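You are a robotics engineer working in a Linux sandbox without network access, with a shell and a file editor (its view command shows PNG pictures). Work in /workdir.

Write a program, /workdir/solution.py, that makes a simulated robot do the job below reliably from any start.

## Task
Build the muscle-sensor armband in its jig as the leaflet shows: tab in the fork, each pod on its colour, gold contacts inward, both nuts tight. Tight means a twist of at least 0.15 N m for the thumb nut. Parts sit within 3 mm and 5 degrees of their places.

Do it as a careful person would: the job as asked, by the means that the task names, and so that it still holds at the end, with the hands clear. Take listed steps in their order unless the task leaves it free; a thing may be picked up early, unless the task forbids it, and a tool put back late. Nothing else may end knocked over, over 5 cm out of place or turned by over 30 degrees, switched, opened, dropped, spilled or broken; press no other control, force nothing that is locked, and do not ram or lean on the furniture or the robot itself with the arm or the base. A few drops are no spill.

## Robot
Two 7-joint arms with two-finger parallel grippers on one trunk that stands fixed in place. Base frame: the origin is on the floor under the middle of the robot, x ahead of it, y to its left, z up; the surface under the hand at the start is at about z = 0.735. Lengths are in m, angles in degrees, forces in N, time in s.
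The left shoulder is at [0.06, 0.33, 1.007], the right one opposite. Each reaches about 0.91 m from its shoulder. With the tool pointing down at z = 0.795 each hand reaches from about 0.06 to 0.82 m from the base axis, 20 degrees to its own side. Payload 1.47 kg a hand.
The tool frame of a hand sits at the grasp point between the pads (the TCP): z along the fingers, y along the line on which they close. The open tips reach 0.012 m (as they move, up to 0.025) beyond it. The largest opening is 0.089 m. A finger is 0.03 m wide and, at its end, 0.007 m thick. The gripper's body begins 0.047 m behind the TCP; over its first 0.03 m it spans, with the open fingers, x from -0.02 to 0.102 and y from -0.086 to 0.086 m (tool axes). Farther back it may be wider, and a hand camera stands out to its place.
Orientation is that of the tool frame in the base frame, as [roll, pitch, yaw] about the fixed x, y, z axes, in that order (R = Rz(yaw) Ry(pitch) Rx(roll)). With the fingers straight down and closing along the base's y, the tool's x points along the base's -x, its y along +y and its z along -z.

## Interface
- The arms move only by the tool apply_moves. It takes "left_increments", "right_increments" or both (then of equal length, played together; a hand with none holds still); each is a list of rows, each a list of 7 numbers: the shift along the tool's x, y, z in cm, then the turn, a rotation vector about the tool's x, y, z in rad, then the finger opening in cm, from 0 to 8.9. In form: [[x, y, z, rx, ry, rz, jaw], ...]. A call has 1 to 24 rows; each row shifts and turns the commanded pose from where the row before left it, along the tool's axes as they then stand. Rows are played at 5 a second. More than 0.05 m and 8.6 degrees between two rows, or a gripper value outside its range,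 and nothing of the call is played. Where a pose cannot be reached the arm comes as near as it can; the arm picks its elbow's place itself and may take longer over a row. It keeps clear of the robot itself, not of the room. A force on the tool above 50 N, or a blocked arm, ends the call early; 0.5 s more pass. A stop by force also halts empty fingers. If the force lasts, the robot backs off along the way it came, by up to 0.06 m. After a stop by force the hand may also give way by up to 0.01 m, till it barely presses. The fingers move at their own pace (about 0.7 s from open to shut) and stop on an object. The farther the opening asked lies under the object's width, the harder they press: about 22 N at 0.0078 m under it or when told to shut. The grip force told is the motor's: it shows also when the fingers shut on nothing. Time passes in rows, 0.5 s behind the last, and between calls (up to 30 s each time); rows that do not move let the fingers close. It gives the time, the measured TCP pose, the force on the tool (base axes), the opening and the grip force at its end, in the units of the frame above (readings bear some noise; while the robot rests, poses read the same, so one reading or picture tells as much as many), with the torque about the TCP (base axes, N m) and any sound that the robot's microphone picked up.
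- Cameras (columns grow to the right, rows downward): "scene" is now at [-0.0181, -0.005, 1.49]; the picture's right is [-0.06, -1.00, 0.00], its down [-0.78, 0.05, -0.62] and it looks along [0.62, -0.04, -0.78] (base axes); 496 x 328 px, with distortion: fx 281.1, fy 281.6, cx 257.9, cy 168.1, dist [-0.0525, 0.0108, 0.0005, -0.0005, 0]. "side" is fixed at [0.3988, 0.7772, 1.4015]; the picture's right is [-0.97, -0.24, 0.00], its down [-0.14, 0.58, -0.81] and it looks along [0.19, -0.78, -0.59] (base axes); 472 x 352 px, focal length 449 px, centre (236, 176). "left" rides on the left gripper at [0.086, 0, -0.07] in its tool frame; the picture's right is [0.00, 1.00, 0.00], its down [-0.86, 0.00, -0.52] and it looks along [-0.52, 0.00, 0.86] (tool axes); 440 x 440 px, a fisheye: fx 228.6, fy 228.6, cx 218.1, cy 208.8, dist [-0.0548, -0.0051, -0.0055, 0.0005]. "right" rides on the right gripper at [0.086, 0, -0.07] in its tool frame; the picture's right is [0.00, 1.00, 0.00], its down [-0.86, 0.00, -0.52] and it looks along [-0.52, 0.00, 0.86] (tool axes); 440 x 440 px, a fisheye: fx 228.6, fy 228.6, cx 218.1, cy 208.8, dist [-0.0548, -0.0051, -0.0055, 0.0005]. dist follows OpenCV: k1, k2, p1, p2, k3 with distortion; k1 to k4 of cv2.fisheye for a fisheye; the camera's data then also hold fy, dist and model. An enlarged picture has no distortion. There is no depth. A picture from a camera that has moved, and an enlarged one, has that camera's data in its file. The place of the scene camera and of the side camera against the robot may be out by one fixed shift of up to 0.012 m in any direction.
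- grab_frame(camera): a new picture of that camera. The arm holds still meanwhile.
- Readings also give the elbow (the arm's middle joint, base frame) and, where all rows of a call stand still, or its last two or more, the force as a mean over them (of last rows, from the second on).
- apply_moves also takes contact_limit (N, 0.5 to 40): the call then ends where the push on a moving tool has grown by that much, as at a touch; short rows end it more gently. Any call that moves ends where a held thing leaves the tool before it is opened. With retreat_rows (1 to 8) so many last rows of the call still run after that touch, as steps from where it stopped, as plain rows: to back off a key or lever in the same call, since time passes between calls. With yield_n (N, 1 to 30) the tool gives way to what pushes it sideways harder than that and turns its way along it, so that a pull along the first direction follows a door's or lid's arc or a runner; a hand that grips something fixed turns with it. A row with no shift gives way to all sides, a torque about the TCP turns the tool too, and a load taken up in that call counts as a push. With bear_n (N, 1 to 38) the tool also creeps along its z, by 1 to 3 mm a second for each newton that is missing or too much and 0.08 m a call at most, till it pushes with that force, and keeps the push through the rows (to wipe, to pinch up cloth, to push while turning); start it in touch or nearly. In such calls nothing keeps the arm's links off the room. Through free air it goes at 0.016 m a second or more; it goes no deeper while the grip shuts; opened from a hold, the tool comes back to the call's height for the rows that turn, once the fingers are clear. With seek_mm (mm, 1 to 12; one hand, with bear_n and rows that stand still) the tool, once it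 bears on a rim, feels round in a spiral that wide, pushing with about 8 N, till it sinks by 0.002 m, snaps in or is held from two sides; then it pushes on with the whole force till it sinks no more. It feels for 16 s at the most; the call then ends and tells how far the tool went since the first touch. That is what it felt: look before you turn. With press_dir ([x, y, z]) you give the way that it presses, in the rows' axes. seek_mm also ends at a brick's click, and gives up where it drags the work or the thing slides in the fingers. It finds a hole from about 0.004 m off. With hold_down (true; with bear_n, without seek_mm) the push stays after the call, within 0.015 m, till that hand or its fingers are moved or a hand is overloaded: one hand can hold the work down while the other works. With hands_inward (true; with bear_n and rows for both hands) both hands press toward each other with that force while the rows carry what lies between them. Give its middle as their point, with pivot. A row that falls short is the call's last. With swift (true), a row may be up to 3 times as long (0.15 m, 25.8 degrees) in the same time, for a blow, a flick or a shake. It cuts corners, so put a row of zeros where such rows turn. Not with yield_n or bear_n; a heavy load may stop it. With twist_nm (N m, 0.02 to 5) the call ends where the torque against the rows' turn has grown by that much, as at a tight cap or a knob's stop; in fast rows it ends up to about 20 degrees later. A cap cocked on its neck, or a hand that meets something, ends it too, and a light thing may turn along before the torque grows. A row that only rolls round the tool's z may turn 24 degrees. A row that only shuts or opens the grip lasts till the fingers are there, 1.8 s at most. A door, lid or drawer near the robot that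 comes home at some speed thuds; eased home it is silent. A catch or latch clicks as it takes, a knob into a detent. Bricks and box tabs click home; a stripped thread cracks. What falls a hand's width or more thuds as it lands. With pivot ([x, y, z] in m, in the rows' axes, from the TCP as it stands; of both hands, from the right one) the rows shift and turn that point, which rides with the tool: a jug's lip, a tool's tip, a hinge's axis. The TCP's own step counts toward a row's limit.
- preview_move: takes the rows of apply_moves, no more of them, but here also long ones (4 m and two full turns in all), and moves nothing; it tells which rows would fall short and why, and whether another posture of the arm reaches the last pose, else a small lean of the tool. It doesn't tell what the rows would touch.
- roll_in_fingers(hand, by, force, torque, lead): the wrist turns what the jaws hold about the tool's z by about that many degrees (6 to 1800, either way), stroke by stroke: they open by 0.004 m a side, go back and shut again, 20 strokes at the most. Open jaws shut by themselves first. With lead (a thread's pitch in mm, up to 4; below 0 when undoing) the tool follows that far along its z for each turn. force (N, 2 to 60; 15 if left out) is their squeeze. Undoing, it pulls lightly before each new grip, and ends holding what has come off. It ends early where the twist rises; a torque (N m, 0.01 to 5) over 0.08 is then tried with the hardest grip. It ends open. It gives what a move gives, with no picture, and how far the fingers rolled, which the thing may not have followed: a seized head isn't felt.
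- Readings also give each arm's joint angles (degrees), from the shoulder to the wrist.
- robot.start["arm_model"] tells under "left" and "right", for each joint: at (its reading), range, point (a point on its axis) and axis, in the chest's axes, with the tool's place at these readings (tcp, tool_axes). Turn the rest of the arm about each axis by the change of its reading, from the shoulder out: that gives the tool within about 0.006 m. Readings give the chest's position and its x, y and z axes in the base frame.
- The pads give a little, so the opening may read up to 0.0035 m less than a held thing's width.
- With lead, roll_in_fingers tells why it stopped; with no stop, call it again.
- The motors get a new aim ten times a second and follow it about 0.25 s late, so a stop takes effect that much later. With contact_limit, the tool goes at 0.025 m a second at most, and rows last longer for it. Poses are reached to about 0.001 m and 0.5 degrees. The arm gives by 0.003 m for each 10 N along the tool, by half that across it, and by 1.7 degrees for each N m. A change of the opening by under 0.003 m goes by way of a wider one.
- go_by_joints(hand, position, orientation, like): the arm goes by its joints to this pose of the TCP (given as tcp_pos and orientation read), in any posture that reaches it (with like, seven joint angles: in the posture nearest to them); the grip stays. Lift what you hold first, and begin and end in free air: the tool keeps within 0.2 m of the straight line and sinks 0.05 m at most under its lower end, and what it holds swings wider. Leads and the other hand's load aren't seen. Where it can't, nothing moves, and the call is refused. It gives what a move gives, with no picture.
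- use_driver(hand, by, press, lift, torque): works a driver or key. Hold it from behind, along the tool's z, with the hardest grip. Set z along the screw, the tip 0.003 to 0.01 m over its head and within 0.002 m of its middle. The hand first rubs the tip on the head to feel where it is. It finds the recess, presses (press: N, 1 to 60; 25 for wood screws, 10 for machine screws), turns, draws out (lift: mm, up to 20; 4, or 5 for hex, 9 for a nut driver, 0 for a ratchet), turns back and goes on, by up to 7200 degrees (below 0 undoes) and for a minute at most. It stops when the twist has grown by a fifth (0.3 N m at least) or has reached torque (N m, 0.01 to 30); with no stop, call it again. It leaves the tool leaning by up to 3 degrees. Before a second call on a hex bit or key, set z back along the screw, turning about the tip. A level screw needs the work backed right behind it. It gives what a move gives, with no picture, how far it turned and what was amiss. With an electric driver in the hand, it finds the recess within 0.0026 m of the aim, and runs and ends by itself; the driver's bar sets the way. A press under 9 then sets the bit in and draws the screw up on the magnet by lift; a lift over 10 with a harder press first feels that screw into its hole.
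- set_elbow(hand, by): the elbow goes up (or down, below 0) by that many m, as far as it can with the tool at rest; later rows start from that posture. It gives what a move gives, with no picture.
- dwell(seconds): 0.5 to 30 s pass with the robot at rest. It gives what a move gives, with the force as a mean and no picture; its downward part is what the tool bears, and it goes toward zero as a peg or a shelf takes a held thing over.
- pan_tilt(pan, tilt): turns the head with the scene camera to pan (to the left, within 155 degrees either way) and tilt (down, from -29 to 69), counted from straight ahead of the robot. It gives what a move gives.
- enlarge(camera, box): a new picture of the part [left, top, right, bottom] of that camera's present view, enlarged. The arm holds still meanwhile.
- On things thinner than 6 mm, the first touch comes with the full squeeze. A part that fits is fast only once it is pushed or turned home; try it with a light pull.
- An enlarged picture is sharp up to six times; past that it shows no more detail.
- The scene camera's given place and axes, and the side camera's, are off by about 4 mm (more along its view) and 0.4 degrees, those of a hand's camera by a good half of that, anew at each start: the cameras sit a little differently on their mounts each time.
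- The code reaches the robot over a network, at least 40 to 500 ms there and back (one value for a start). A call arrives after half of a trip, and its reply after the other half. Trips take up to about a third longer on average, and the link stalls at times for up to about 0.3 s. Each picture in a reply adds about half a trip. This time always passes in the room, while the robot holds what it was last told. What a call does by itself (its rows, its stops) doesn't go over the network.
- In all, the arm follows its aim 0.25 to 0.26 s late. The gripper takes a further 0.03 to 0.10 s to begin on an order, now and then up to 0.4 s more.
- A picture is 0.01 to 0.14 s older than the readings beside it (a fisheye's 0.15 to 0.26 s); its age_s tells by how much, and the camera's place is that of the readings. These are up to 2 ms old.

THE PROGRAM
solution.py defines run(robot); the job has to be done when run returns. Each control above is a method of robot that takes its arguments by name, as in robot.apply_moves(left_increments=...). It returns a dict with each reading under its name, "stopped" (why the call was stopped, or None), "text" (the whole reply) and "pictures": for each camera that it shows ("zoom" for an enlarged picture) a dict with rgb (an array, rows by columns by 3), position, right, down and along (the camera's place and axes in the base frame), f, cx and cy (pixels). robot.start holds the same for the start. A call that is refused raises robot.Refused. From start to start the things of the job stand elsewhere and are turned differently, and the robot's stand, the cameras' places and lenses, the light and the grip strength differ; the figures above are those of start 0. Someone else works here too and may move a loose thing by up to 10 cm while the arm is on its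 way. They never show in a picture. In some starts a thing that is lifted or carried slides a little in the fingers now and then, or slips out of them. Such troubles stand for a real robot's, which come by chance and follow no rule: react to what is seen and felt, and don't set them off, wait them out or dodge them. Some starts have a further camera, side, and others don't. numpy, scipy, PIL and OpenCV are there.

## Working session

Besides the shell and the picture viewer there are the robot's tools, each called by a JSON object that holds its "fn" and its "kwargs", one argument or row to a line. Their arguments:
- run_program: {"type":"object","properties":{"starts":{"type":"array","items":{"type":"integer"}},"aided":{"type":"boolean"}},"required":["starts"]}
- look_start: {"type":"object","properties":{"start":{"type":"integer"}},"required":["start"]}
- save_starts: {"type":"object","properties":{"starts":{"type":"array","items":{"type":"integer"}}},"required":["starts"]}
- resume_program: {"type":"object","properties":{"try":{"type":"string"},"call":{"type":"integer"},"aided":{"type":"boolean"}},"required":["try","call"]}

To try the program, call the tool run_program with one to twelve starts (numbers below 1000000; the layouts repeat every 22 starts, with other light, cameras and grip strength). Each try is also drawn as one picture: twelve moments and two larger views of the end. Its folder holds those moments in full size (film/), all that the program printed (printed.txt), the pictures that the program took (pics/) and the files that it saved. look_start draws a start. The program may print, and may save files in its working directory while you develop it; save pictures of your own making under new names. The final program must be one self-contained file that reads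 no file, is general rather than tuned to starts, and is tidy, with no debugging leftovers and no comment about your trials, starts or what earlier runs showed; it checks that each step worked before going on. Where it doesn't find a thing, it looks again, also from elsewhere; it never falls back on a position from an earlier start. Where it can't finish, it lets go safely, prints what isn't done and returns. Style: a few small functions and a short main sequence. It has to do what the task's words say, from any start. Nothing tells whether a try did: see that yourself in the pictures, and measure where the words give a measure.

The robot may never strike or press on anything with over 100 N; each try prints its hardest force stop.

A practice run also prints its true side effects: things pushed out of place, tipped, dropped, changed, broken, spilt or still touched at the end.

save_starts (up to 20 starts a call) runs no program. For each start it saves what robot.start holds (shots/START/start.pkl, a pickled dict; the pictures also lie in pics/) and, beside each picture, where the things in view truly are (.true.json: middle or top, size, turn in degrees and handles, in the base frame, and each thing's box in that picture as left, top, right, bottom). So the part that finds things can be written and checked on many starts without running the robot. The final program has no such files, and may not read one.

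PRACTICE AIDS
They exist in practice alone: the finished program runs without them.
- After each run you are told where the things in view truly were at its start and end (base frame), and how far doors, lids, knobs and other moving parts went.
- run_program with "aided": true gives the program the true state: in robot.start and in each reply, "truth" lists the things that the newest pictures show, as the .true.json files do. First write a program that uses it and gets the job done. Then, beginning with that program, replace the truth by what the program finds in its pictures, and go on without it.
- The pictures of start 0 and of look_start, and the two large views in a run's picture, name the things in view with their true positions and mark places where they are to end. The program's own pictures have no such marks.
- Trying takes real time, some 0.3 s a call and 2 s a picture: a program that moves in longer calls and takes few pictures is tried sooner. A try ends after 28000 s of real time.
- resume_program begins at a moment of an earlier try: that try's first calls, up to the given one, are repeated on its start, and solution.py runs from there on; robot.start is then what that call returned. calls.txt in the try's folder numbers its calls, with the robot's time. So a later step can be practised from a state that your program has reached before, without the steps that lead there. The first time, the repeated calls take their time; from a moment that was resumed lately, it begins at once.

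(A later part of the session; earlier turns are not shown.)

```bash
cd /workdir && cat src/d_cell.py
```

```text
# ---------------------------------------------------------------- the parts and where they are

UPRIGHT = [np.eye(3)]
POD_RESTS = UPRIGHT + [about(X, 90) @ about(Z, a) for a in (0, 90, 180, 270)]
NUT_RESTS = [about(Y, a) for a in (0, 90, 180)]
Grip = namedtuple('Grip', 'pose width cost')
Goal = namedtuple('Goal', 'pose cost lean seat')


def grips_round(point, across, width, holds, extra=0):
    """Grips that close across a point, from all sides. A hold is how far the point lies from the
    finger tips and aside (mm), and its cost."""
    for flip, tilt, (depth, aside, cost) in itertools.product((0, 180), range(-180, 180, 15), holds):
        for offset in {aside, -aside}:
            R = across @ about(Z, flip) @ DOWN @ about(Y, tilt)
            yield Grip(pose((point + R @ [offset, 0, depth - 25]) / 1000, R), width, cost + extra)


def pod_grips():
    """Near a pod's top; at need near its foot, or from end to end."""
    holds = (11, 0, 0), (4, 0, 1.2), (3, 11, 10), (11, 4, 1.3), (0, 7, 4), (-3, 0, 12)
    for height, extra in ((36, 0), (18, 70)):
        yield from grips_round([0, -0.8, height], np.eye(3), 0.0168, holds, extra)
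        yield from grips_round([0, -0.8, height], about(Z, 90), 0.026, holds[:-1], extra)
    yield from grips_round([0, 0, 27], about(X, 90), 0.054, holds[:3], 80)


def nut_grips():
    holds = (5.5, 0, 0), (2, 0, 6), (2.5, 8, 3), (-1, 7, 12), (1, 12, 30)
    for yaw in range(0, 180, 30):
        yield from grips_round([0, 0, 9.5], about(Z, yaw), 0.0218, holds)


def band_grips():
    """Across a ring's band at one of its slots."""
    for yaw, flip, tilt in itertools.product(SLOTS.values(), (90, 270), range(-30, 31, 15)):
        R = about(Z, yaw + flip) @ DOWN @ about(Y, tilt)
        T = pose(about(Z, yaw) @ X * PITCH_CIRCLE / 1000 - R @ [-0.008 * np.sign(R[2, 0].round(3)), 0, 0.025], R)
        yield Grip(raised(T, 0.0025 - lowest(hand_boxes(0.0185), T)), 0.0185, abs(tilt) / 5)


class Thing:
    """A shape with its pose as far as known, and the grade of the picture that gave it."""

    def __init__(self, name, shape, grips=(), seats=(), entry=0, lean=1, yaws=(0,), rests=UPRIGHT, screwed=False):
        self.name, self.shape, self.grips, self.seats, self.screwed = name, shape, list(grips), seats, screwed
        self.entry, self.lean, self.yaws, self.rests, self.small = entry, lean, yaws, rests, shape.radius < 0.04
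        self.pose, self.grade, self.done, self.in_sight = None, 0, False, False
        self.last_at, self.not_at, self.last_overview = [], [], None
        self.goes = self.pushes = self.misses = 0

    @property
    def middle(self):
        return carry(self.pose, self.shape.middle)

    @property
    def cloud(self):
        return carry(self.pose, self.shape.cloud)

    def surroundings(self, margin):
        return (self.cloud[::9, None] + margin * np.r_[np.eye(3), -np.eye(3)]).reshape(-1, 3)

    def sits_at(self, T, above=0):
        """Whether the thing is in this pose, or no more than so much above it."""
        off, axes = self.middle - carry(T, self.shape.middle), [2] if self.screwed else [0, 2]
        return np.linalg.norm(off - np.clip(off[2], 0, above) * Z) < 0.0025 and \
            all(angle(self.pose[:3, k], T[:3, k]) < 0.15 / self.shape.radius for k in axes)

    def lose(self):
        if self.grade > SURE:
            self.last_at = [self.middle]
        self.pose, self.grade, self.done = None, 0, False


def armband():
    """The parts in the leaflet's order. Their seats are given from the pod ring's place."""
    def seat(a, z, yaw):
        return pose(about(Z, a) @ X * PITCH_CIRCLE / 1000 + z * Z, about(Z, yaw))
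    studs = [seat(a, 0.0565, yaw) for a in (0, 180) for yaw in range(0, 360, 30)]
    return [
        Thing('pod ring', pod_ring_shape(), band_grips(), [np.eye(4)], 0.014, yaws=range(0, 360, 6)),
        *(Thing(f'{colour} pod', pod_shape(colour), pod_grips(), [seat(a, 0.0007, a - 90)], 0.013, 9,
                range(0, 360, 15), POD_RESTS) for colour, a in SLOTS.items()),
        Thing('top ring', top_ring_shape(), band_grips(), [pose(0.0465 * Z, about(Z, a)) for a in (0, 180)], 0.023,
              yaws=range(0, 180, 6)),
        *(Thing(f'{which} nut', nut_shape(), nut_grips(), studs, 0.013, 3, range(0, 360, 15), NUT_RESTS, True)
          for which in ('first', 'second'))]


class Cell:
    """The robot, and what it knows of the things on the table."""

    def __init__(self, robot):
        self.link = Link(robot)
        self.arms, self.head = [Arm(self.link, name) for name in ('left', 'right')], Camera(self.link, 'scene')
        self.jig, self.leaflet, self.parts = Thing('jig', jig_shape()), Thing('leaflet', leaflet_shape()), armband()
        self.ring, *self.pods, self.top = self.parts[:-2]
        self.floor, self.head_pose, self.overview = TABLE, None, None
        self.wall = self.clutter = np.zeros((0, 3))

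    @property
    def loose(self):
        return [part for part in self.parts if not part.done]

    def known(self, but=None):
        return [t for t in (self.jig, self.leaflet, *self.parts) if t.pose is not None and t is not but]

    def cloud(self, but=None):
        return np.concatenate([self.wall, *(t.cloud for t in self.known(but))])

    def blockers(self, but=None):
        return [s for t in self.known(but) for s in placed(t.shape.solids, t.pose)]

    def park(self, arm):
        if max(distance(arm.pose, arm.home)) > 15:
            arm.travel(arm.home, self.cloud())

    def go(self, arm, T):
        """Takes an empty hand to a pose, the other one out of its way."""
        self.park(self.arms[arm is self.arms[0]])
        arm.travel(T, self.cloud())

    def look_over_table(self):
        for arm in self.arms:
            self.park(arm)
        corners = np.array([[0.33, 0.6, TABLE], [0.33, -0.5, TABLE], [1, 0.1, TABLE + 0.05]])
        self.overview = self.head.look(self.head_pose, corners, [s for arm in self.arms for s in arm.solids()], (3, 2))
        return self.overview

    def poses_to_look_from(self, arm, point, range_):
        """Poses of a hand, all round a point, from which its camera looks at that point."""
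        cloud, out = np.r_[self.cloud(), self.clutter], unit(np.cross(point - arm.shoulder, Z))
        for lean, yaw in itertools.product((0, 15, 30, 45), range(0, 360, 30)):
            R = about(out, lean) @ about(Z, yaw) @ DOWN
            T = pose(point - R @ carry(arm.eye, range_ * Z), R)
            if arm.spare(T) > 0.01 and lowest(hand_boxes(0.089), T) > self.floor + 0.095 \
                    and clearance(hand_boxes(0.089), T, cloud) > 0.019 and arm.posture(T) is not None:
                yield T

    def tour(self, arm, point, count):
        """Takes a hand to so many poses, as unlike as can be, from which it looks at a point."""
        poses, used = list(self.poses_to_look_from(arm, point, 0.26)), []
        for _ in range(min(count, len(poses))):
            used.append(max(poses, key=lambda T: min((distance(T, U)[1] for U in used), default=0)
                            - angle(T[:3, 2], -Z) / 3))
            self.go(arm, used[-1])
            yield

    def nearest_arm(self, point):
        return min(self.arms, key=lambda arm: np.linalg.norm(arm.shoulder - point))

    def two_views(self, arm, points):
        """Views of the points from a little to the left and to the right of where a hand is, and so
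        far back that the fingers do not hide them."""
        here, views = arm.aim, []
        back = np.clip(0.024 - (carry(inv(here), points) @ [1, 0, 0.75]).min(), 0, 0.03)
        for side in (-0.04, 0.04):
            T = here @ pose([-back, side, 0])
            T = arm.within_reach(raised(T, max(0, (here - T)[2, 3])))
            ways = (T, arm.within_reach(here @ pose(side * Y)))
            arm.move(next((T for T in ways if clearance(hand_boxes(arm.jaw), T, self.cloud()) > 0.005), here), step=0.02)
            views.append(arm.look(points))
        return views

    def seats(self, part):
        """The poses in which a part belongs in the armband."""
        base = self.ring.pose if self.ring.done else raised(self.jig.pose, PLATE)
        taken = [p for p in self.parts if p.done and p is not part and p.screwed]
        return [base @ seat for seat in part.seats if not any(p.sits_at(base @ seat) for p in taken)]

    def rest_poses(self, part, place):
        """How a part may rest at a place: on the table, on the jig's plate or on what is built there."""
        x, y, _ = carry(inv(self.jig.pose), place)
        heights = [PLATE * (max(abs(x), abs(y + 0.01)) < 0.087)]
        if self.ring.done and np.hypot(x, y) < 0.06 + part.shape.radius and part.shape.colour in ('teal', 'white'):
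            heights.append(0.062)
        return [T for h in heights for T in resting(part.shape, place, self.floor + h, part.rests, part.yaws)]

    def may_be_at(self, part, place):
        taken = [t.middle for t in self.known(part) if t.grade > SURE and t.small and part.small]
        return np.linalg.norm((place - self.nearest_arm(place).shoulder)[:2]) < 0.92 and \
            all(np.linalg.norm(place - p) > 0.014 for p in taken + part.not_at)

    def buried(self, part, match):
        """Whether a match puts a small part into the table or a fixture."""
        middle = carry(match.pose, part.shape.middle)
        solids = [s for t in (self.jig, self.leaflet) for s in placed(t.shape.solids, t.pose)]
        return part.small and (middle[2] < self.floor or hidden(middle[None], middle + Z, solids)[0])

    def trust(self, part, match):
        """A match's grade, less if it lies on clutter. It is nil if the part cannot be there, or if the
        match was to be seen already while the part was elsewhere."""
        middle, eye = carry(match.pose, part.shape.middle), self.overview.pose[:3, 3]
        view, place = part.last_overview or (None, middle)
        if self.buried(part, match) or not self.may_be_at(part, middle) or np.linalg.norm(middle - place) > 0.025 \
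                and best_match([view], part.shape, [match.pose], ON_FLOOR).grade > 0.8 * match.grade:
            return 0
        behind = eye + (middle - eye) * (TABLE - eye[2]) / (middle - eye)[2]
        return match.grade - 0.25 * any(np.linalg.norm((self.clutter - behind)[:, :2], axis=1) < 0.012)

    def search(self, view, part):
        """Looks all over a view for a part and keeps the best place for it."""
        eye, blockers = view.pose[:3, 3], self.blockers(part)
        places = (p for p in likely_places(view, part.shape)
                  if self.may_be_at(part, p) and not hidden(p[None] + PLATE * Z, eye, [*blockers, *view.hands])[0])
        for place in itertools.chain(part.last_at, places):
            guesses = self.rest_poses(part, place)
            if view.holds(view.project(carry(guesses[0], part.shape.middle))):
                match = locate([view], part.shape, guesses, 0.03, ON_FLOOR, blockers, 3)
                grade = self.trust(part, match) if match.grade > part.grade else 0
                if grade > max(part.grade, POOR):
                    part.pose, part.grade = match.pose, grade
            if part.grade > SURE:
                break

    def survey(self):
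        """Sees whether the loose parts are still where they were, and seeks those that are not."""
        view = self.look_over_table()
        loose = sorted(self.loose, key=lambda p: (p.small, p.shape.colour == 'white'))
        for part in (p for p in loose if p.pose is not None):
            match = locate([view], part.shape, [part.pose], 0.003, ON_FLOOR, self.blockers(part), also=[part.pose])
            if match.grade > FAIR and part.grade > SURE:
                part.last_overview = view, part.middle
            elif match.grade < 0.35 and view.outline(part.shape, part.pose, self.blockers(part))[2] > 0.5:
                part.lose()
        for part in (p for p in loose if p.pose is None):
            self.search(view, part)
            if part.grade > SURE:
                part.last_overview = view, part.middle

    def inspect(self, arm, part):
        """Finds the exact pose of a part that a hand is above. Tells whether it is there."""
        sure, expected = part.grade > SURE, part.middle
        for _ in range(2):
            place, views = part.middle, self.two_views(arm, part.surroundings(0.014))
            seats = [T for T in self.seats(part) if np.linalg.norm(carry(T, part.shape.middle) - place) < 0.03]
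            match = recognise(views, part.shape, [part.pose, *seats[:2]], [part.pose, *self.rest_poses(part, place)],
                              self.blockers(part))
            found = carry(match.pose, part.shape.middle)
            if match.grade < 0.4 or np.linalg.norm(found - place) < 0.012:
                break
            part.pose = match.pose
        likely = not part.small or sure and np.linalg.norm(found - expected) < 0.005
        if match.grade < (0.42 if likely else 0.55) or self.buried(part, match):
            part.not_at.append(place)
            part.lose()
            return False
        part.pose, part.grade, part.last_at, part.not_at = match.pose, 1, [], []
        if part.screwed and angle(match.pose[:3, 2], Z) > 10:
            part.pose = match.pose @ pose(R=about(Z, np.degrees(np.arctan2(match.pose[2, 1], match.pose[2, 0]))))
        return True

    def confirm(self, part):
        """Takes a closer look at where a part seems to be."""
        if part.pose is None:
            return False
        arm = self.nearest_arm(part.middle)
        for _ in self.tour(arm, part.middle, 1):
            return self.inspect(arm, part)
        part.not_at.append(part.middle)
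        part.lose()
        return False

    def views_all_over(self, first):
        """Views by the hands' cameras of these places and of the jig, then of the table round it. The
        head's view comes after each lot."""
        around = [self.jig.middle + [x, y, 0] for x in (0.08, -0.2) for y in (0.25, -0.25)]
        for points in ([*first, self.jig.middle], around):
            for point in points:
                arm, point = self.nearest_arm(point), np.r_[point[:2], self.floor + 0.02]
                for _ in self.tour(arm, point, 2):
                    yield arm.look(point + disc(0.14, 0))
            yield self.overview

    def seek(self, part):
        """Makes sure of a part that the head's camera does not show well. Tells whether it was found."""
        views = self.views_all_over(part.last_at)
        while not self.confirm(part):
            view = next(views, None)
            if view is None:
                part.not_at = []
                return False
            self.search(view, part)
        return True

    def check_pods(self):
        """Takes a seated pod for loose again if the head's camera, which showed it, does so no more."""
        for pod in (p for p in self.pods if p.done):
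            blockers = self.blockers(pod)
            grade = best_match([self.overview], pod.shape, [pod.pose], ON_FLOOR, blockers).grade
            if pod.in_sight and grade < 0.15 and self.overview.outline(pod.shape, pod.pose, blockers)[2] > 0.4:
                pod.lose()
            pod.in_sight, pod.last_overview = grade > 0.4, None

    def find_parts(self):
        """Makes sure of the loose parts. One that was sought in vain is sought again when its turn comes."""
        self.survey()
        if self.top.grade > SURE and not self.top.done:
            self.check_pods()
        for part in self.loose:
            if part.grade < CERTAIN and (part is self.loose[0] or not part.misses):
                part.misses += not self.seek(part)

    def find_jig(self):
        """The jig's pose as the head's camera shows it, and that pose brought to the table's height."""
        view, shape, play = self.look_over_table(), self.jig.shape, slack(20, [0.4, 0.4, 5])
        for place in itertools.islice(likely_places(view, shape), 4):
            guesses = [pose([*place[:2], TABLE], about(Z, a)) for a in range(-110, -69, 2)]
            seen = locate([view], shape, guesses, 0.06, play, tries=2).pose
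            guesses = [level(view, seen, TABLE + height) for height in np.arange(-0.025, 0.036, 0.005)]
            seen, _, grade = locate([view], shape, guesses, 0.015, play, tries=len(guesses), also=[seen])
            if grade > FAIR:
                return seen, level(view, seen, TABLE)
        raise Trouble('the jig is not to be seen')

    def find_obstacles(self):
        """Finds the leaflet, the wall at the table's right edge, and other bulky things on the table."""
        behind = self.jig.pose @ pose(0.16 * Y)
        view = self.head.look(self.head_pose, carry(behind, 1.3 * self.leaflet.shape.cloud - 0.05 * Y))
        guesses = [behind @ pose(R=about(Z, a)) for a in range(-10, 11, 2)]
        found = locate([view], self.leaflet.shape, guesses, 0.08, slack([20, 20, 0.1], [0.2, 0.2, 5]), tries=2).pose
        self.leaflet.pose, view = found @ pose(-0.004 * Y), self.overview
        grid, table = table_map(view, 'table')
        edge = grid[np.argmax((table[:, 25:125] > 0.5).mean(1) > 0.3), 0, 1]
        self.wall = np.mgrid[0.2:1:0.02, edge:edge + 0.01, TABLE:TABLE + 0.4:0.02].reshape(3, -1).T
        self.arms[1].fence = min(edge + 0.1, self.arms[1].shoulder[1] - 0.01)
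        covered = hidden(grid.reshape(-1, 3), view.pose[:3, 3], [*self.blockers(), *view.hands]).reshape(table.shape)
        other = np.uint8((table < 0.5) & view.holds(view.project(grid)) & ~covered)
        bulky = grid[::3, ::3][cv2.morphologyEx(other, cv2.MORPH_OPEN, np.ones((12, 12)))[::3, ::3] > 0]
        self.clutter = np.concatenate([bulky + height * Z for height in (0.02, 0.05, 0.08, 0.11, 0.14)])

    def calibrate(self, arm, count, play):
        """Fits the jig's pose and the mount of a hand's camera to views from several sides."""
        jig, views, blockers = self.jig, [], self.blockers(self.jig)
        for _ in self.tour(arm, jig.middle, count):
            views += self.two_views(arm, carry(jig.pose, rect(210, 210, 8, y=-10) / 1000))
        if not views:
            raise Trouble(f'the {arm.name} camera cannot get to the jig')
        jig.pose = align(views, jig.shape, jig.pose, play, blockers)
        if np.mean([judge(view, jig.shape, jig.pose, blockers)[1] for view in views]) < POOR:
            raise Trouble(f'the {arm.name} camera does not show the jig as it should')

    def set_up(self, pan, tilt):
        """Turns the head, finds the jig and the obstacles, and brings the three cameras into line on the jig."""
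        for arm in self.arms:
            arm.jump(arm.home)
            arm.camera.mount = self.head.mount = np.eye(4)
        self.link('pan_tilt', pan=pan, tilt=tilt)
        self.head_pose = picture_pose(self.link('grab_frame', camera='scene')['pictures']['scene'])
        seen, self.jig.pose = self.find_jig()
        self.head.mount = inv(self.head_pose) @ self.jig.pose @ inv(seen) @ self.head_pose
        self.find_obstacles()
        near, leaflet = self.nearest_arm(self.jig.middle), inv(self.jig.pose) @ self.leaflet.pose
        self.calibrate(near, 3, slack([20, 20, 0.2], [0.005, 0.005, 2]))
        self.leaflet.pose, self.floor = self.jig.pose @ leaflet, self.jig.pose[2, 3]
        self.head.mount = inv(self.head_pose) @ self.jig.pose @ inv(seen) @ self.head_pose
        self.calibrate(self.arms[near is self.arms[0]], 2, slack(0, 0))
```

```bash
cd /workdir && cat src/e_task.py; cat dev/hook.py; cat build.sh
```

```text
# ---------------------------------------------------------------- planning

def effort(cell, arm, T, gap, cloud, floor, lean, pivot, bound):
    """What a pose of the hand costs, and that pose leaned outward as far as the arm's reach needs."""
    if bound < 0:
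        return np.inf, None
    axis, boxes = unit(np.cross(T[:3, 3] - arm.shoulder, Z)), hand_boxes(gap)
    for degrees in (d for d in (0, 1, 2, 3, 4, 5, 7, 9, 13, 17, 22) if d <= lean):
        P = turned(T, about(axis, degrees), pivot)
        if min(arm.spare(P), arm.spare(raised(P, min(0.06, cell.floor + AIR - pivot[2])))) > 0:
            tilt, (mm, turning) = angle(P[:3, 2], -Z), distance(arm.aim, P)
            cost = tilt / 8 + degrees + degrees ** 3 / 60 + mm / 300 + turning / 150
            room = clearance(boxes, P, cloud) if cost < bound and tilt < 65 and lowest(boxes, P) > floor + 0.001 else 0
            if room > 0.0003:
                cost += 0.012 / (room + 0.0005) + 100 * (0.02 - clearance(boxes, P, cell.clutter))
                q = arm.posture(P) if cost < bound else None
                if q is not None and arm.posture(hover(cell, arm, P @ pose(-0.07 * Z), boxes)) is not None:
                    return cost + max(0, abs(q[6]) - 2.4) * 10, P
            break
    return np.inf, None


def best_goal(cell, arm, part, grip, goals, bound=np.inf):
    """The cheapest goal for a part held in this grip: its cost, the goal and the hand's pose there."""
    best, cloud = (bound, None, None), cell.cloud(part)
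    askew = part.screwed and (angle(grip.pose[:3, 2], -Z) > 4 or np.linalg.norm(grip.pose[:2, 3]) > 0.003)
    for goal in goals:
        if goal.cost < best[0] and not (askew and goal.seat):
            cost, T = effort(cell, arm, goal.pose @ grip.pose, grip.width + 0.005, cloud, cell.floor, goal.lean,
                             goal.pose[:3, 3], best[0] - goal.cost)
            if goal.cost + cost < best[0]:
                best = goal.cost + cost, goal, T
    return best


def plan(cell, part, goals):
    """The way (arm, grip and the hand's pose) that takes the part to one of the goals most easily."""
    cloud, floor, best = cell.cloud(), part.cloud[:, 2].min(), (np.inf, None)
    cheapest = min(goal.cost for goal in goals)
    grips = [(angle((part.pose @ grip.pose)[:3, 2], -Z), grip) for grip in part.grips]
    grips = [grip for tilt, grip in sorted(grips, key=lambda g: g[0] / 8 + g[1].cost) if tilt < 65]
    for grip, arm in itertools.product(grips, cell.arms):
        cost, T = effort(cell, arm, part.pose @ grip.pose, grip.width + 0.011, cloud, floor, 22, part.middle,
                         best[0] - grip.cost - cheapest)
        if T is not None:
            rest, goal, _ = best_goal(cell, arm, part, grip, goals, best[0] - cost - grip.cost)
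            if goal is not None:
                best = grip.cost + cost + rest, (arm, grip, T)
    return best[1]


def seat_goals(cell, part):
    return [Goal(T, 0, part.lean, True) for T in cell.seats(part)]


def spare_place(cell, part):
    """A free patch of the table, away from its edge and within reach of both hands."""
    grid, table = table_map(cell.overview, 'table')
    free = np.uint8(cv2.blur(table, (3, 3)) > 0.5)
    u, v = np.round((cell.cloud(part)[:, :2] - grid[0, 0, :2]) / 0.004).astype(int).T
    free[v.clip(0, len(free) - 1), u.clip(0, free.shape[1] - 1)] = free[:, 0] = 0
    room = cv2.distanceTransform(free, cv2.DIST_L2, 5) * 0.004 - part.shape.radius
    room = np.minimum(room, np.linalg.norm(grid - cell.jig.middle, axis=2) - 0.1 - part.shape.radius)
    off = np.linalg.norm((grid[..., :2] - [0.5, cell.jig.middle[1] / 2]) * [1.5, 0.5], axis=2)
    return grid.reshape(-1, 3)[(6 * np.minimum(room, 0.04) - off).argmax()]


def spare_goals(cell, part):
    """Poses on the spare place: upright if that can be, else with the top toward the robot. A nut is
    so low that tilted fingers may have to let it go just above the table."""
    poses = resting(part.shape, spare_place(cell, part), cell.floor, part.rests, range(0, 360, 45))
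    return [Goal(raised(T, drop), 50 + 0.6 * angle(T[:3, 2], Z) + angle(T[:3, 2], -X) / 5 + 1500 * drop, 0, False)
            for drop in ((0, 0.0065, 0.011) if part.screwed else (0, 0.003)) for T in poses]


def gap_between(a, b):
    return cKDTree(a[:, :2]).query(b[::3, :2])[0].min()


def next_job(cell, part):
    """What to move next, where to and how: what stands by the jig or on the part, then the part
    itself, then what keeps the hands from these."""
    base = carry(cell.jig.pose, np.r_[disc(20, 0), disc(65, 0, sides=40), rect(16, 17, 0, y=-72.5)] / 1000)
    others = [p for p in cell.loose if p is not part and p.pose is not None]
    first = [p for p in others if gap_between(base, p.cloud) < 0.025 and not (p.screwed and part.screwed)
             or gap_between(part.cloud, p.cloud) < 0.003 and p.small and p.middle[2] > part.pose[2, 3] + 0.004]
    wanted = [*sorted(first, key=lambda p: p.middle[0]), part]
    for mover in wanted + [p for p in others if any(gap_between(w.cloud, p.cloud) < 0.05 for w in wanted)]:
        goals = seat_goals(cell, part) * (mover is part) + spare_goals(cell, mover)
        way = plan(cell, mover, goals)
        if way:
            return mover, goals, way
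    cell.confirm(part)
    raise Trouble(f'no grip on the {part.name} is free')


# ---------------------------------------------------------------- handling

def hover(cell, arm, T, boxes):
    """The pose above this one in which the boxes pass over everything on the table."""
    return arm.within_reach(raised(T, max(0, cell.floor + AIR - lowest(boxes, T))))


def approach(cell, arm, grip, T):
    """Takes a hand to above a pose, ready to grip there."""
    cell.go(arm, hover(cell, arm, T @ pose(-0.07 * Z), hand_boxes(grip.width)))
    arm.jaw = grip.width + 0.011


def pick(cell, part, goals):
    """Grips the part. Returns the arm and its grip."""
    way = plan(cell, part, goals)
    if way is None:
        raise Trouble(f'no grip on the {part.name} is free')
    arm, grip, T = way
    approach(cell, *way)
    arm.move(arm.within_reach(T @ pose(-0.05 * Z)), step=0.01)
    arm.correct()
    if not arm.move(T, step=0.004, contact_limit=5):
        raise Trouble(f'the hand met something on its way to the {part.name}')
    arm.set_jaw(0)
    check_hold(arm, part, grip)
    return arm, grip


def load_box(part, hand):
    points = carry(inv(hand), part.shape.cloud)
    return np.array([np.c_[points.min(0), points.max(0)]])


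def check_hold(arm, part, grip):
    if not (arm.holds_something() and -0.004 < arm.read('finger_gap') - grip.width < 0.003):
        raise Trouble(f'the {part.name} is not in the fingers')


def measure(cell, arm, part, grip):
    """The grip as the hand's camera shows it, for the part may have slid in the fingers."""
    tool, shape, blockers = arm.pose, part.shape, cell.blockers(part)
    part.pose, play = tool @ inv(grip.pose), slack([4, 1.5, 4], [0.5, 3, 0.5], tool[:3, :3])
    views = [arm.look(part.surroundings(0.008))]
    guesses = [pose(slid * tool[:3, 2]) @ turned(part.pose, about(tool[:3, 1], a), carry(tool, 0.018 * Z))
               for a in range(-30, 31, 5) for slid in (0, 0.006)]
    match = locate(views, shape, guesses, 0.008, play, blockers, also=[part.pose])
    check_hold(arm, part, grip)
    if match.grade < POOR:
        raise Trouble(f'the {part.name} has moved too far in the fingers')
    held = inv(tool) @ way_round(views, shape, match, shape.flips[:1], play, blockers, 6).pose
    centred = pose(-(held @ grip.pose)[1, 3] * Y) @ held
    part.pose = tool @ centred
    return grip._replace(pose=inv(centred))


def bring(cell, arm, part, grip, goals):
    """Carries the part to above the best goal that it can reach. Returns that goal, the hand's
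    pose in it and the grip."""
    lifted = raised(arm.aim, 0.015)
    arm.move(lifted, hover(cell, arm, lifted, load_box(part, grip.pose)), step=0.015)
    for trip in range(5):
        arm.load = part, inv(grip.pose)
        check_hold(arm, part, grip)
        _, goal, T = best_goal(cell, arm, part, grip, goals)
        if goal is None:
            raise Trouble(f'the {part.name} cannot be set down as it is held')
        above = hover(cell, arm, T, load_box(part, grip.pose))
        if trip and max(distance(arm.aim, above)) < 15:
            arm.move(above)
            return goal, T, grip
        arm.travel(above, cell.cloud(part), load_box(part, grip.pose))
        grip = measure(cell, arm, part, grip)
    raise Trouble(f'the {part.name} does not get to its place')


def lower(arm, T, entry):
    """Goes down from so high above a pose to that pose, or to a touch. Tells how far it sank."""
    start = raised(T, entry)
    if arm.move(raised(arm.aim, max(0, (start - arm.aim)[2, 3])), start, step=0.004, contact_limit=4):
        arm.correct()
        arm.move(start, raised(T, -0.002), step=0.001, contact_limit=4)
    return (start - arm.pose)[2, 3]


def feel_round(arm):
    """Lets a nut that bears on the tip of its stud feel for it in a spiral. Tells how far it sank."""
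    before = arm.pose
    arm.move(arm.aim, bear_n=4, seek_mm=4)
    arm.aim = arm.pose
    return (before - arm.pose)[2, 3]


def push_home(arm, part, T):
    """Presses a part that has caught on its seat farther down; a nut is only put to its thread."""
    left = (arm.pose - T)[2, 3]
    if left > 0.0012:
        arm.move(raised(arm.aim, -left - 0.003), step=0.001, contact_limit=4 if part.screwed else 12)


def insert(arm, part, grip, T):
    """Feels for the seat, tap by tap where it is then most likely to be. Tells whether the part went in."""
    def catches(spot):
        return 1 / (1 + (np.linalg.norm(spots - spot, axis=1) / 0.0015) ** 6)
    spots = np.mgrid[-4:4.1:0.25, -4:4.1:0.25, :1].reshape(3, -1).T / 1000
    chance = np.exp(-(np.linalg.norm(spots, axis=1) / 0.0018) ** 2)
    for _ in range(7):
        sunk = lower(arm, pose(max(spots, key=lambda spot: chance @ catches(spot))) @ T, part.entry)
        if part.screwed and 0.001 < sunk < 0.0057:
            sunk += feel_round(arm)
        check_hold(arm, part, grip)
        if sunk < 0.001:
            break
        if sunk > 0.0057:
            push_home(arm, part, T)
            if part.screwed or (arm.pose - T)[2, 3] < part.entry - 0.0075:
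                return True
        chance *= 1 - 0.9 * catches((arm.pose - T)[:3, 3] * [1, 1, 0])
    return False


def set_down(cell, arm, part, grip, goals):
    """Takes the held part to the best goal that it can reach, and returns that goal."""
    for _ in range(3):
        goal, T, grip = bring(cell, arm, part, grip, goals)
        if insert(arm, part, grip, T) if goal.seat else lower(arm, T, 0.008) > 0.002:
            arm.load = None
            return goal
    raise Trouble(f'the {part.name} does not go down into its place')


def tighten(arm):
    """Turns the nut between the fingers till it resists. Tells whether it did."""
    for _ in range(8):
        reason = arm.link('roll_in_fingers', hand=arm.name, by=1800, force=15, torque=0.25, lead=0.8)['stopped']
        if reason:
            break
    arm.jaw, arm.aim = arm.read('finger_gap'), arm.pose
    return 'twist' in (reason or '')


def let_go(cell, arm):
    """Opens the fingers a little and takes the hand up."""
    if arm.read('grasp_force') > 5:
        arm.set_jaw(arm.read('finger_gap') + 0.005)
    back = arm.within_reach(arm.aim @ pose(-0.04 * Z))
    arm.move(back, hover(cell, arm, back @ pose(-0.03 * Z), hand_boxes(arm.jaw)), step=0.015)


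def transfer(cell, part, goals, way):
    """Takes a part to the best of the goals, or works it home if it has caught on its seat already,
    and looks at how it then stands."""
    approach(cell, *way)
    if not cell.inspect(way[0], part):
        raise Trouble(f'the {part.name} is no longer there')
    caught = [goal for goal in goals if goal.seat and part.sits_at(goal.pose, 0.007)]
    part.done = not part.screwed and any(part.sits_at(goal.pose) for goal in caught)
    if part.done:
        return
    if caught and (part.screwed or part.pushes < 2):
        arm, grip = pick(cell, part, caught)
        goal, part.pushes = caught[0], part.pushes + 1
        push_home(arm, part, goal.pose @ grip.pose)
    else:
        arm, grip = pick(cell, part, goals)
        goal, part.pushes = set_down(cell, arm, part, grip, goals), 0
    fast = goal.seat and (not part.screwed or tighten(arm))
    let_go(cell, arm)
    part.pose = goal.pose
    part.done = cell.inspect(arm, part) and fast and any(map(part.sits_at, cell.seats(part)))


def put_away(cell, arm):
    """After trouble: puts what a hand still holds down on a free patch of the table."""
    (part, held), arm.load = arm.load, None
    if arm.holds_something():
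        boxes = np.array([*hand_boxes(arm.read('finger_gap')), *load_box(part, inv(held))])
        T = pose(spare_place(cell, part) - arm.aim[:3, :3] @ held[:3, 3], arm.aim[:3, :3])
        with suppress(Trouble):
            arm.move(hover(cell, arm, arm.aim, boxes), step=0.015)
            arm.travel(hover(cell, arm, T, boxes), cell.cloud(part), boxes[-1:])
        arm.move(raised(arm.aim, cell.floor - lowest(boxes[:-1], arm.aim)), step=0.002, contact_limit=3)
    part.pose = arm.pose @ held
    part.lose()


def clear_hands(cell):
    """Empties both hands and takes them out of the way, as far as that can be done."""
    for arm in cell.arms:
        if arm.load:
            with suppress(Trouble):
                put_away(cell, arm)
        if max(distance(arm.pose, arm.home)) > 15:
            with suppress(Trouble):
                let_go(cell, arm)
                cell.park(arm)


def attempt(step, cell, *arguments):
    """Does a step and tells whether it went through. If not, it clears the hands for another go."""
    try:
        step(cell, *arguments)
        return True
    except Exception as trouble:
        print(f'A step failed: {trouble}.')
        clear_hands(cell)
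        return False


def advance(cell):
    """Takes the next part, or something that is in its way, one move farther."""
    cell.find_parts()
    part = cell.loose[0]
    if part.pose is None:
        raise Trouble(f'the {part.name} is not to be found')
    transfer(cell, *next_job(cell, part))


def run(robot):
    cell = Cell(robot)
    ready = any(attempt(Cell.set_up, cell, pan, tilt) for pan, tilt in ((6, 49), (0, 52), (12, 46)))
    while ready and cell.loose and cell.loose[0].goes < 16 and cell.loose[0].misses < 3:
        cell.loose[0].goes += 1
        attempt(advance, cell)
    clear_hands(cell)
    print(f'Not done: {", ".join(part.name for part in cell.loose)}.' if cell.loose else 'The armband is built.')


# ================================================================ DEV HOOK (not in the final file)
import time as _time, pickle as _pickle, sys as _sys, traceback as _tb
np.set_printoptions(suppress=True, precision=1, linewidth=220)
_log = open('log.txt', 'w'); _S = dict(n=0, link=None, t0=_time.time(), truth=[])
def LOG(*a):
    t = _S['link'].now['time_s'] if _S['link'] else 0
    print('%6.1f' % t, *a, file=_log, flush=True)
def fmt(T):
    if T is None: return 'None'
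    return '(%.1f %.1f %.1f|yaw %.1f tilt %.1f)' % (*(T[:3, 3] * 1000), np.degrees(np.arctan2(T[1, 0], T[0, 0])), min(angle(T[:3, 2], Z), angle(T[:3, 2], -Z)))
def diff(A, B):
    return 'd%s r%s' % ((A - B)[:3, 3] * 1000, np.degrees(rotvec(A[:3, :3] @ B[:3, :3].T)))
def wrap(owner, name):
    def deco(new):
        old = getattr(owner, name) if owner else globals()[name]
        def f(*a, **k): return new(old, *a, **k)
        setattr(owner, name, f) if owner else globals().__setitem__(name, f)
    return deco
def overlay(view, items, tag): return save(picture(view, items, 1), tag)
def picture(view, items, scale):
    im = cv2.resize((255 * (np.clip(view.rgb, 0, 255) / 255.) ** 0.8).astype('u1'), None, fx=scale, fy=scale, interpolation=cv2.INTER_CUBIC)
    for it in items:
        (_, uv, _, _), _, _ = view.outline(*it)
        for u in np.round((uv + 0.5) * scale - 0.5).astype(int): im[u[1]:u[1] + 2, u[0]:u[0] + 2] = (255, 0, 255)
    return im
def save(im, tag):
    _S['n'] += 1
    cv2.imwrite('o%03d_%s.jpg' % (_S['n'], tag.replace(' ', '')), im[..., ::-1], [1, 88])
    return 'o%03d' % _S['n']
@wrap(Link, '__call__')
def _(old, self, control, **k):
    _S['link'] = self; _S['calls'] = _S.get('calls', 0) + 1
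    if _time.time() - _S['t0'] > REAL_LIMIT: raise RuntimeError('dev time limit')
    try: r = old(self, control, **k)
    except Trouble as e: _S['calls'] -= 1; LOG('   REFUSED', e, {a: b for a, b in k.items() if 'incr' not in a}); raise
    if r.get('truth'): _S['truth'] = r['truth']
    if control in ('roll_in_fingers',) or r['stopped']:
        LOG('   call', _S['calls'], control, {a: b for a, b in k.items() if 'incr' not in a}, 'stopped:', r['stopped'], '|', ' / '.join(l for l in r['text'].split('\n') if not l.startswith(('left_', 'right_', 'chest', 'head', 'time'))))
    return r
@wrap(Arm, 'move')
def _(old, self, *path, **k):
    r = old(self, *path, **k)
    LOG('     move', _S['calls'], self.name, len(path), k, fmt(self.pose), diff(self.pose, path[-1]), 'F', self.read('force'), 'gap %.1f' % (self.read('finger_gap') * 1000), self.read('grasp_force'), 'ey %.2f q3 %.0f q7 %.0f' % (self.read('elbow')[1], self.read('joint angles')[2], self.read('joint angles')[6]), '' if r else 'STOP')
    return r
@wrap(Arm, 'jump')
def _(old, self, T):
    r = old(self, T); LOG('     jump', _S['calls'], self.name, fmt(T), diff(self.pose, T), 'elbow', self.read('elbow'), r); return r
@wrap(None, 'locate')
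def _(old, views, shape, guesses, radius, play, blockers=(), tries=4, also=()):
    r = old(views, shape, guesses, radius, play, blockers, tries, also)
    _S['last'] = views, shape, r, blockers, guesses
    _S.setdefault('all', []).append((r, guesses, list(also))); del _S['all'][:-8]
    return r
@wrap(None, 'way_round')
def _(old, views, shape, match, flips, play, blockers, *a):
    r = old(views, shape, match, flips, play, blockers, *a)
    if distance(r.pose, match.pose)[1] > 90: _S['all'].append((r, None, None)); LOG('   flipped', shape.colour, '%.2f %.0f -> %.2f %.0f' % (match.grade, match.merit, r.grade, r.merit))
    _S['last'] = views, shape, r, blockers, None
    return r
def keep(tag, T=None):
    views, shape, (T1, merit, grade), blockers, guesses = _S['last']
    T = T1 if T is None else T
    ims = [picture(v, [(shape, T, blockers)], 1) for v in views]
    h = max(i.shape[0] for i in ims)
    name = save(np.hstack([np.pad(i, ((0, h - i.shape[0]), (0, 0), (0, 0))) for i in ims]), tag)
    if KEEP: _pickle.dump(dict(views=[dict(told=v.told, f=v.f, centre=v.centre, hands=v.hands, table=v.table, rgb=np.clip(v.rgb, 0, 255).astype('u1')) for v in views], mount=views[0].camera.mount, cast=views[0].camera.cast, T=T, blockers=blockers, guesses=_S['all'][0][1], also=_S['all'][0][2], tag=tag, colour=shape.colour), open(name + '.pkl', 'wb'))
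    return '%s %s %s' % (name, ' '.join('g%.2f m%.0f' % (r[2], r[1]) for r, *_ in _S['all']), fmt(T))
def true_near(part, T):
    kind = 'sensor pod' if 'pod' in part.name and 'ring' not in part.name else 'thumb nut' if 'nut' in part.name else part.name
    m = carry(T, part.shape.middle); c = [t for t in _S['truth'] if t.get('name') == kind and 'centre' in t]
    if not c: return ''
    t = min(c, key=lambda t: np.linalg.norm(np.array(t['centre']) - m))
    return 'truth-mid %s tilt %s yaw %s' % ((np.array(t['centre']) - m) * 1000, t.get('tilt'), t.get('yaw'))
@wrap(Cell, 'inspect')
def _(old, self, arm, part):
    before = part.pose; _S['all'] = []; t = _time.time()
    r = old(self, arm, part)
    LOG('  inspect', part.name, r, keep('inspect_' + part.name), diff(_S['last'][2][0], before), true_near(part, _S['last'][2][0]), 'real %.0f' % (_time.time() - t))
    return r
@wrap(None, 'measure')
def _(old, cell, arm, part, grip):
    _S['last'] = None; _S['all'] = []
    try:
        r = old(cell, arm, part, grip)
    finally:
        if _S['last']: LOG('  measure', part.name, keep('held_' + part.name), 'in tool', diff(inv(arm.pose) @ _S['last'][2][0], inv(grip.pose)), true_near(part, _S['last'][2][0]))
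    return r
def dump(cell):
    things = [cell.jig, cell.leaflet, *cell.parts]
    start = {k: v for k, v in cell.link.robot.start.items() if k != 'truth'} if 'start' not in _S else _S['start']
    start = dict(start, pictures={k: dict(p, rgb=np.zeros(p['rgb'].shape[:2], bool)) for k, p in start['pictures'].items()})
    _pickle.dump(dict(calls=_S['calls'], start=start, now={k: v for k, v in cell.link.now.items() if k != 'pictures'}, things=[(t.pose, t.grade, t.done, t.last_at, t.not_at, t.pushes) for t in things], casts=[c.cast for c in (cell.head, *(a.camera for a in cell.arms))],
        arms=[(a.aim, a.jaw, a.camera.mount) for a in cell.arms], rest=(cell.head.mount, cell.head_pose, cell.floor, cell.wall, cell.clutter)), open('state_%04d.pkl' % _S['calls'], 'wb'))
def restore(robot, path):
    d = _pickle.load(open(path, 'rb')); _S['calls'] = d['calls']; _S['start'] = d['start']
    class R: start = d['start']
    cell = Cell(R); cell.link.robot = robot; cell.link.now.update(d['now']); _S['link'] = cell.link
    for t, v in zip([cell.jig, cell.leaflet, *cell.parts], d['things']): t.pose, t.grade, t.done, t.last_at, t.not_at, t.pushes = (*v, 0)[:6]
    for c, v in zip((cell.head, *(a.camera for a in cell.arms)), d.get('casts', ())): c.cast = v
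    for a, v in zip(cell.arms, d['arms']): a.aim, a.jaw, a.camera.mount = v
    cell.head.mount, cell.head_pose, cell.floor, cell.wall, cell.clutter = d['rest']
    return cell
@wrap(Cell, 'survey')
def _(old, self):
    dump(self); LOG('state', _S['calls'])
    before = {p.name: p.pose for p in self.parts}; t = _time.time()
    old(self)
    LOG('survey', overlay(self.overview, [(t.shape, t.pose) for t in self.known()], 'survey'), 'real %.0f' % (_time.time() - t), 'total %.0f cpu %.0f rss %.0f' % (_time.time() - _S['t0'], _time.process_time(), __import__('resource').getrusage(0).ru_maxrss / 1000))
    for p in self.parts:
        if p.pose is not before[p.name] or p.pose is None: LOG('  found', p.name, '%.2f' % p.grade, fmt(p.pose))
@wrap(Cell, 'calibrate')
def _(old, self, arm, *a):
    views = []; look = arm.look
    arm.look = lambda *b: views.append(look(*b)) or views[-1]
    try: old(self, arm, *a)
    finally:
        del arm.look
        m = arm.camera.mount
        LOG('calibrate', arm.name, fmt(self.jig.pose), 'mount', m[:3, 3] * 1000, np.degrees(rotvec(m[:3, :3])).round(2).tolist(), [(overlay(v, [(self.jig.shape, self.jig.pose)], 'cal'), '%.2f' % judge(v, self.jig.shape, self.jig.pose)[1]) for v in views], 'leaflet', fmt(self.leaflet.pose))
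        if KEEP: _pickle.dump([dict(told=v.told, f=v.f, centre=v.centre, rgb=v.rgb.astype('u1'), mount=m, J=self.jig.pose) for v in views], open('cal_%s.pkl' % arm.name, 'wb'))
@wrap(None, 'plan')
def _(old, cell, part, goals):
    t = _time.time(); r = old(cell, part, goals)
    LOG('  plan', part.name, r and (r[0].name, fmt(r[1].pose), r[1].width, fmt(r[2])), 'real %.1f' % (_time.time() - t))
    return r
@wrap(None, 'lower')
def _(old, *a):
    r = old(*a); LOG('  lower: sunk %.1f left %.1f' % (r * 1000, (a[2] - r) * 1000), diff(a[0].pose, a[1])); return r
@wrap(None, 'transfer')
def _(old, cell, part, goals, way):
    LOG('TRANSFER', part.name, 'seat' if goals[0].seat else 'aside', fmt(part.pose))
    try: old(cell, part, goals, way)
    except Trouble as e:
        LOG('TROUBLE', e); raise
    LOG('RESULT', part.name, 'done' if part.done else 'not seated', fmt(part.pose))
@wrap(None, 'run')
def _(old, robot):
    try: old(robot)
    except Exception: LOG(_tb.format_exc()); raise
    LOG('END real %.0f' % (_time.time() - _S['t0']))
@wrap(Cell, 'seek')
def _(old, self, part):
    LOG('SEEK', part.name, part.grade, fmt(part.pose), part.last_at)
    try: return old(self, part)
    finally: LOG('  sought', '%.2f' % part.grade, fmt(part.pose))
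@wrap(None, 'push_home')
def _(old, arm, part, T):
    old(arm, part, T); LOG('  pushed: left %.1f' % ((arm.pose - T)[2, 3] * 1000))
@wrap(None, 'clear_hands')
def _(old, cell):
    import sys; e = sys.exc_info()[1]
    LOG('CLEAR', e)
    if e is not None and not isinstance(e, Trouble): LOG('BUG', _tb.format_exc())
    old(cell)
KEEP = True; REAL_LIMIT = 7500
@wrap(None, 'feel_round')
def _(old, arm):
    r = old(arm); LOG('  felt: sunk %.1f' % (r * 1000)); return r
@wrap(Cell, 'check_pods')
def _(old, self):
    LOG('  pods', ' '.join('%s %.2f/%.2f' % (p.name[:3], best_match([self.overview], p.shape, [p.pose], ON_FLOOR, self.blockers(p)).grade, self.overview.outline(p.shape, p.pose, self.blockers(p))[2]) for p in self.parts if p.done))
    old(self)
#!/bin/bash
# build.sh [dev [extra.py]]
cd /workdir; cat src/*.py > solution.py
if [ "$1" = dev ]; then cat dev/hook.py >> solution.py; [ -n "$2" ] && cat $2 >> solution.py; fi
python3 -m pyflakes solution.py 2>/dev/null | grep -v "redefinition of unused '_'"; python3 -m py_compile solution.py; wc -l solution.py
```

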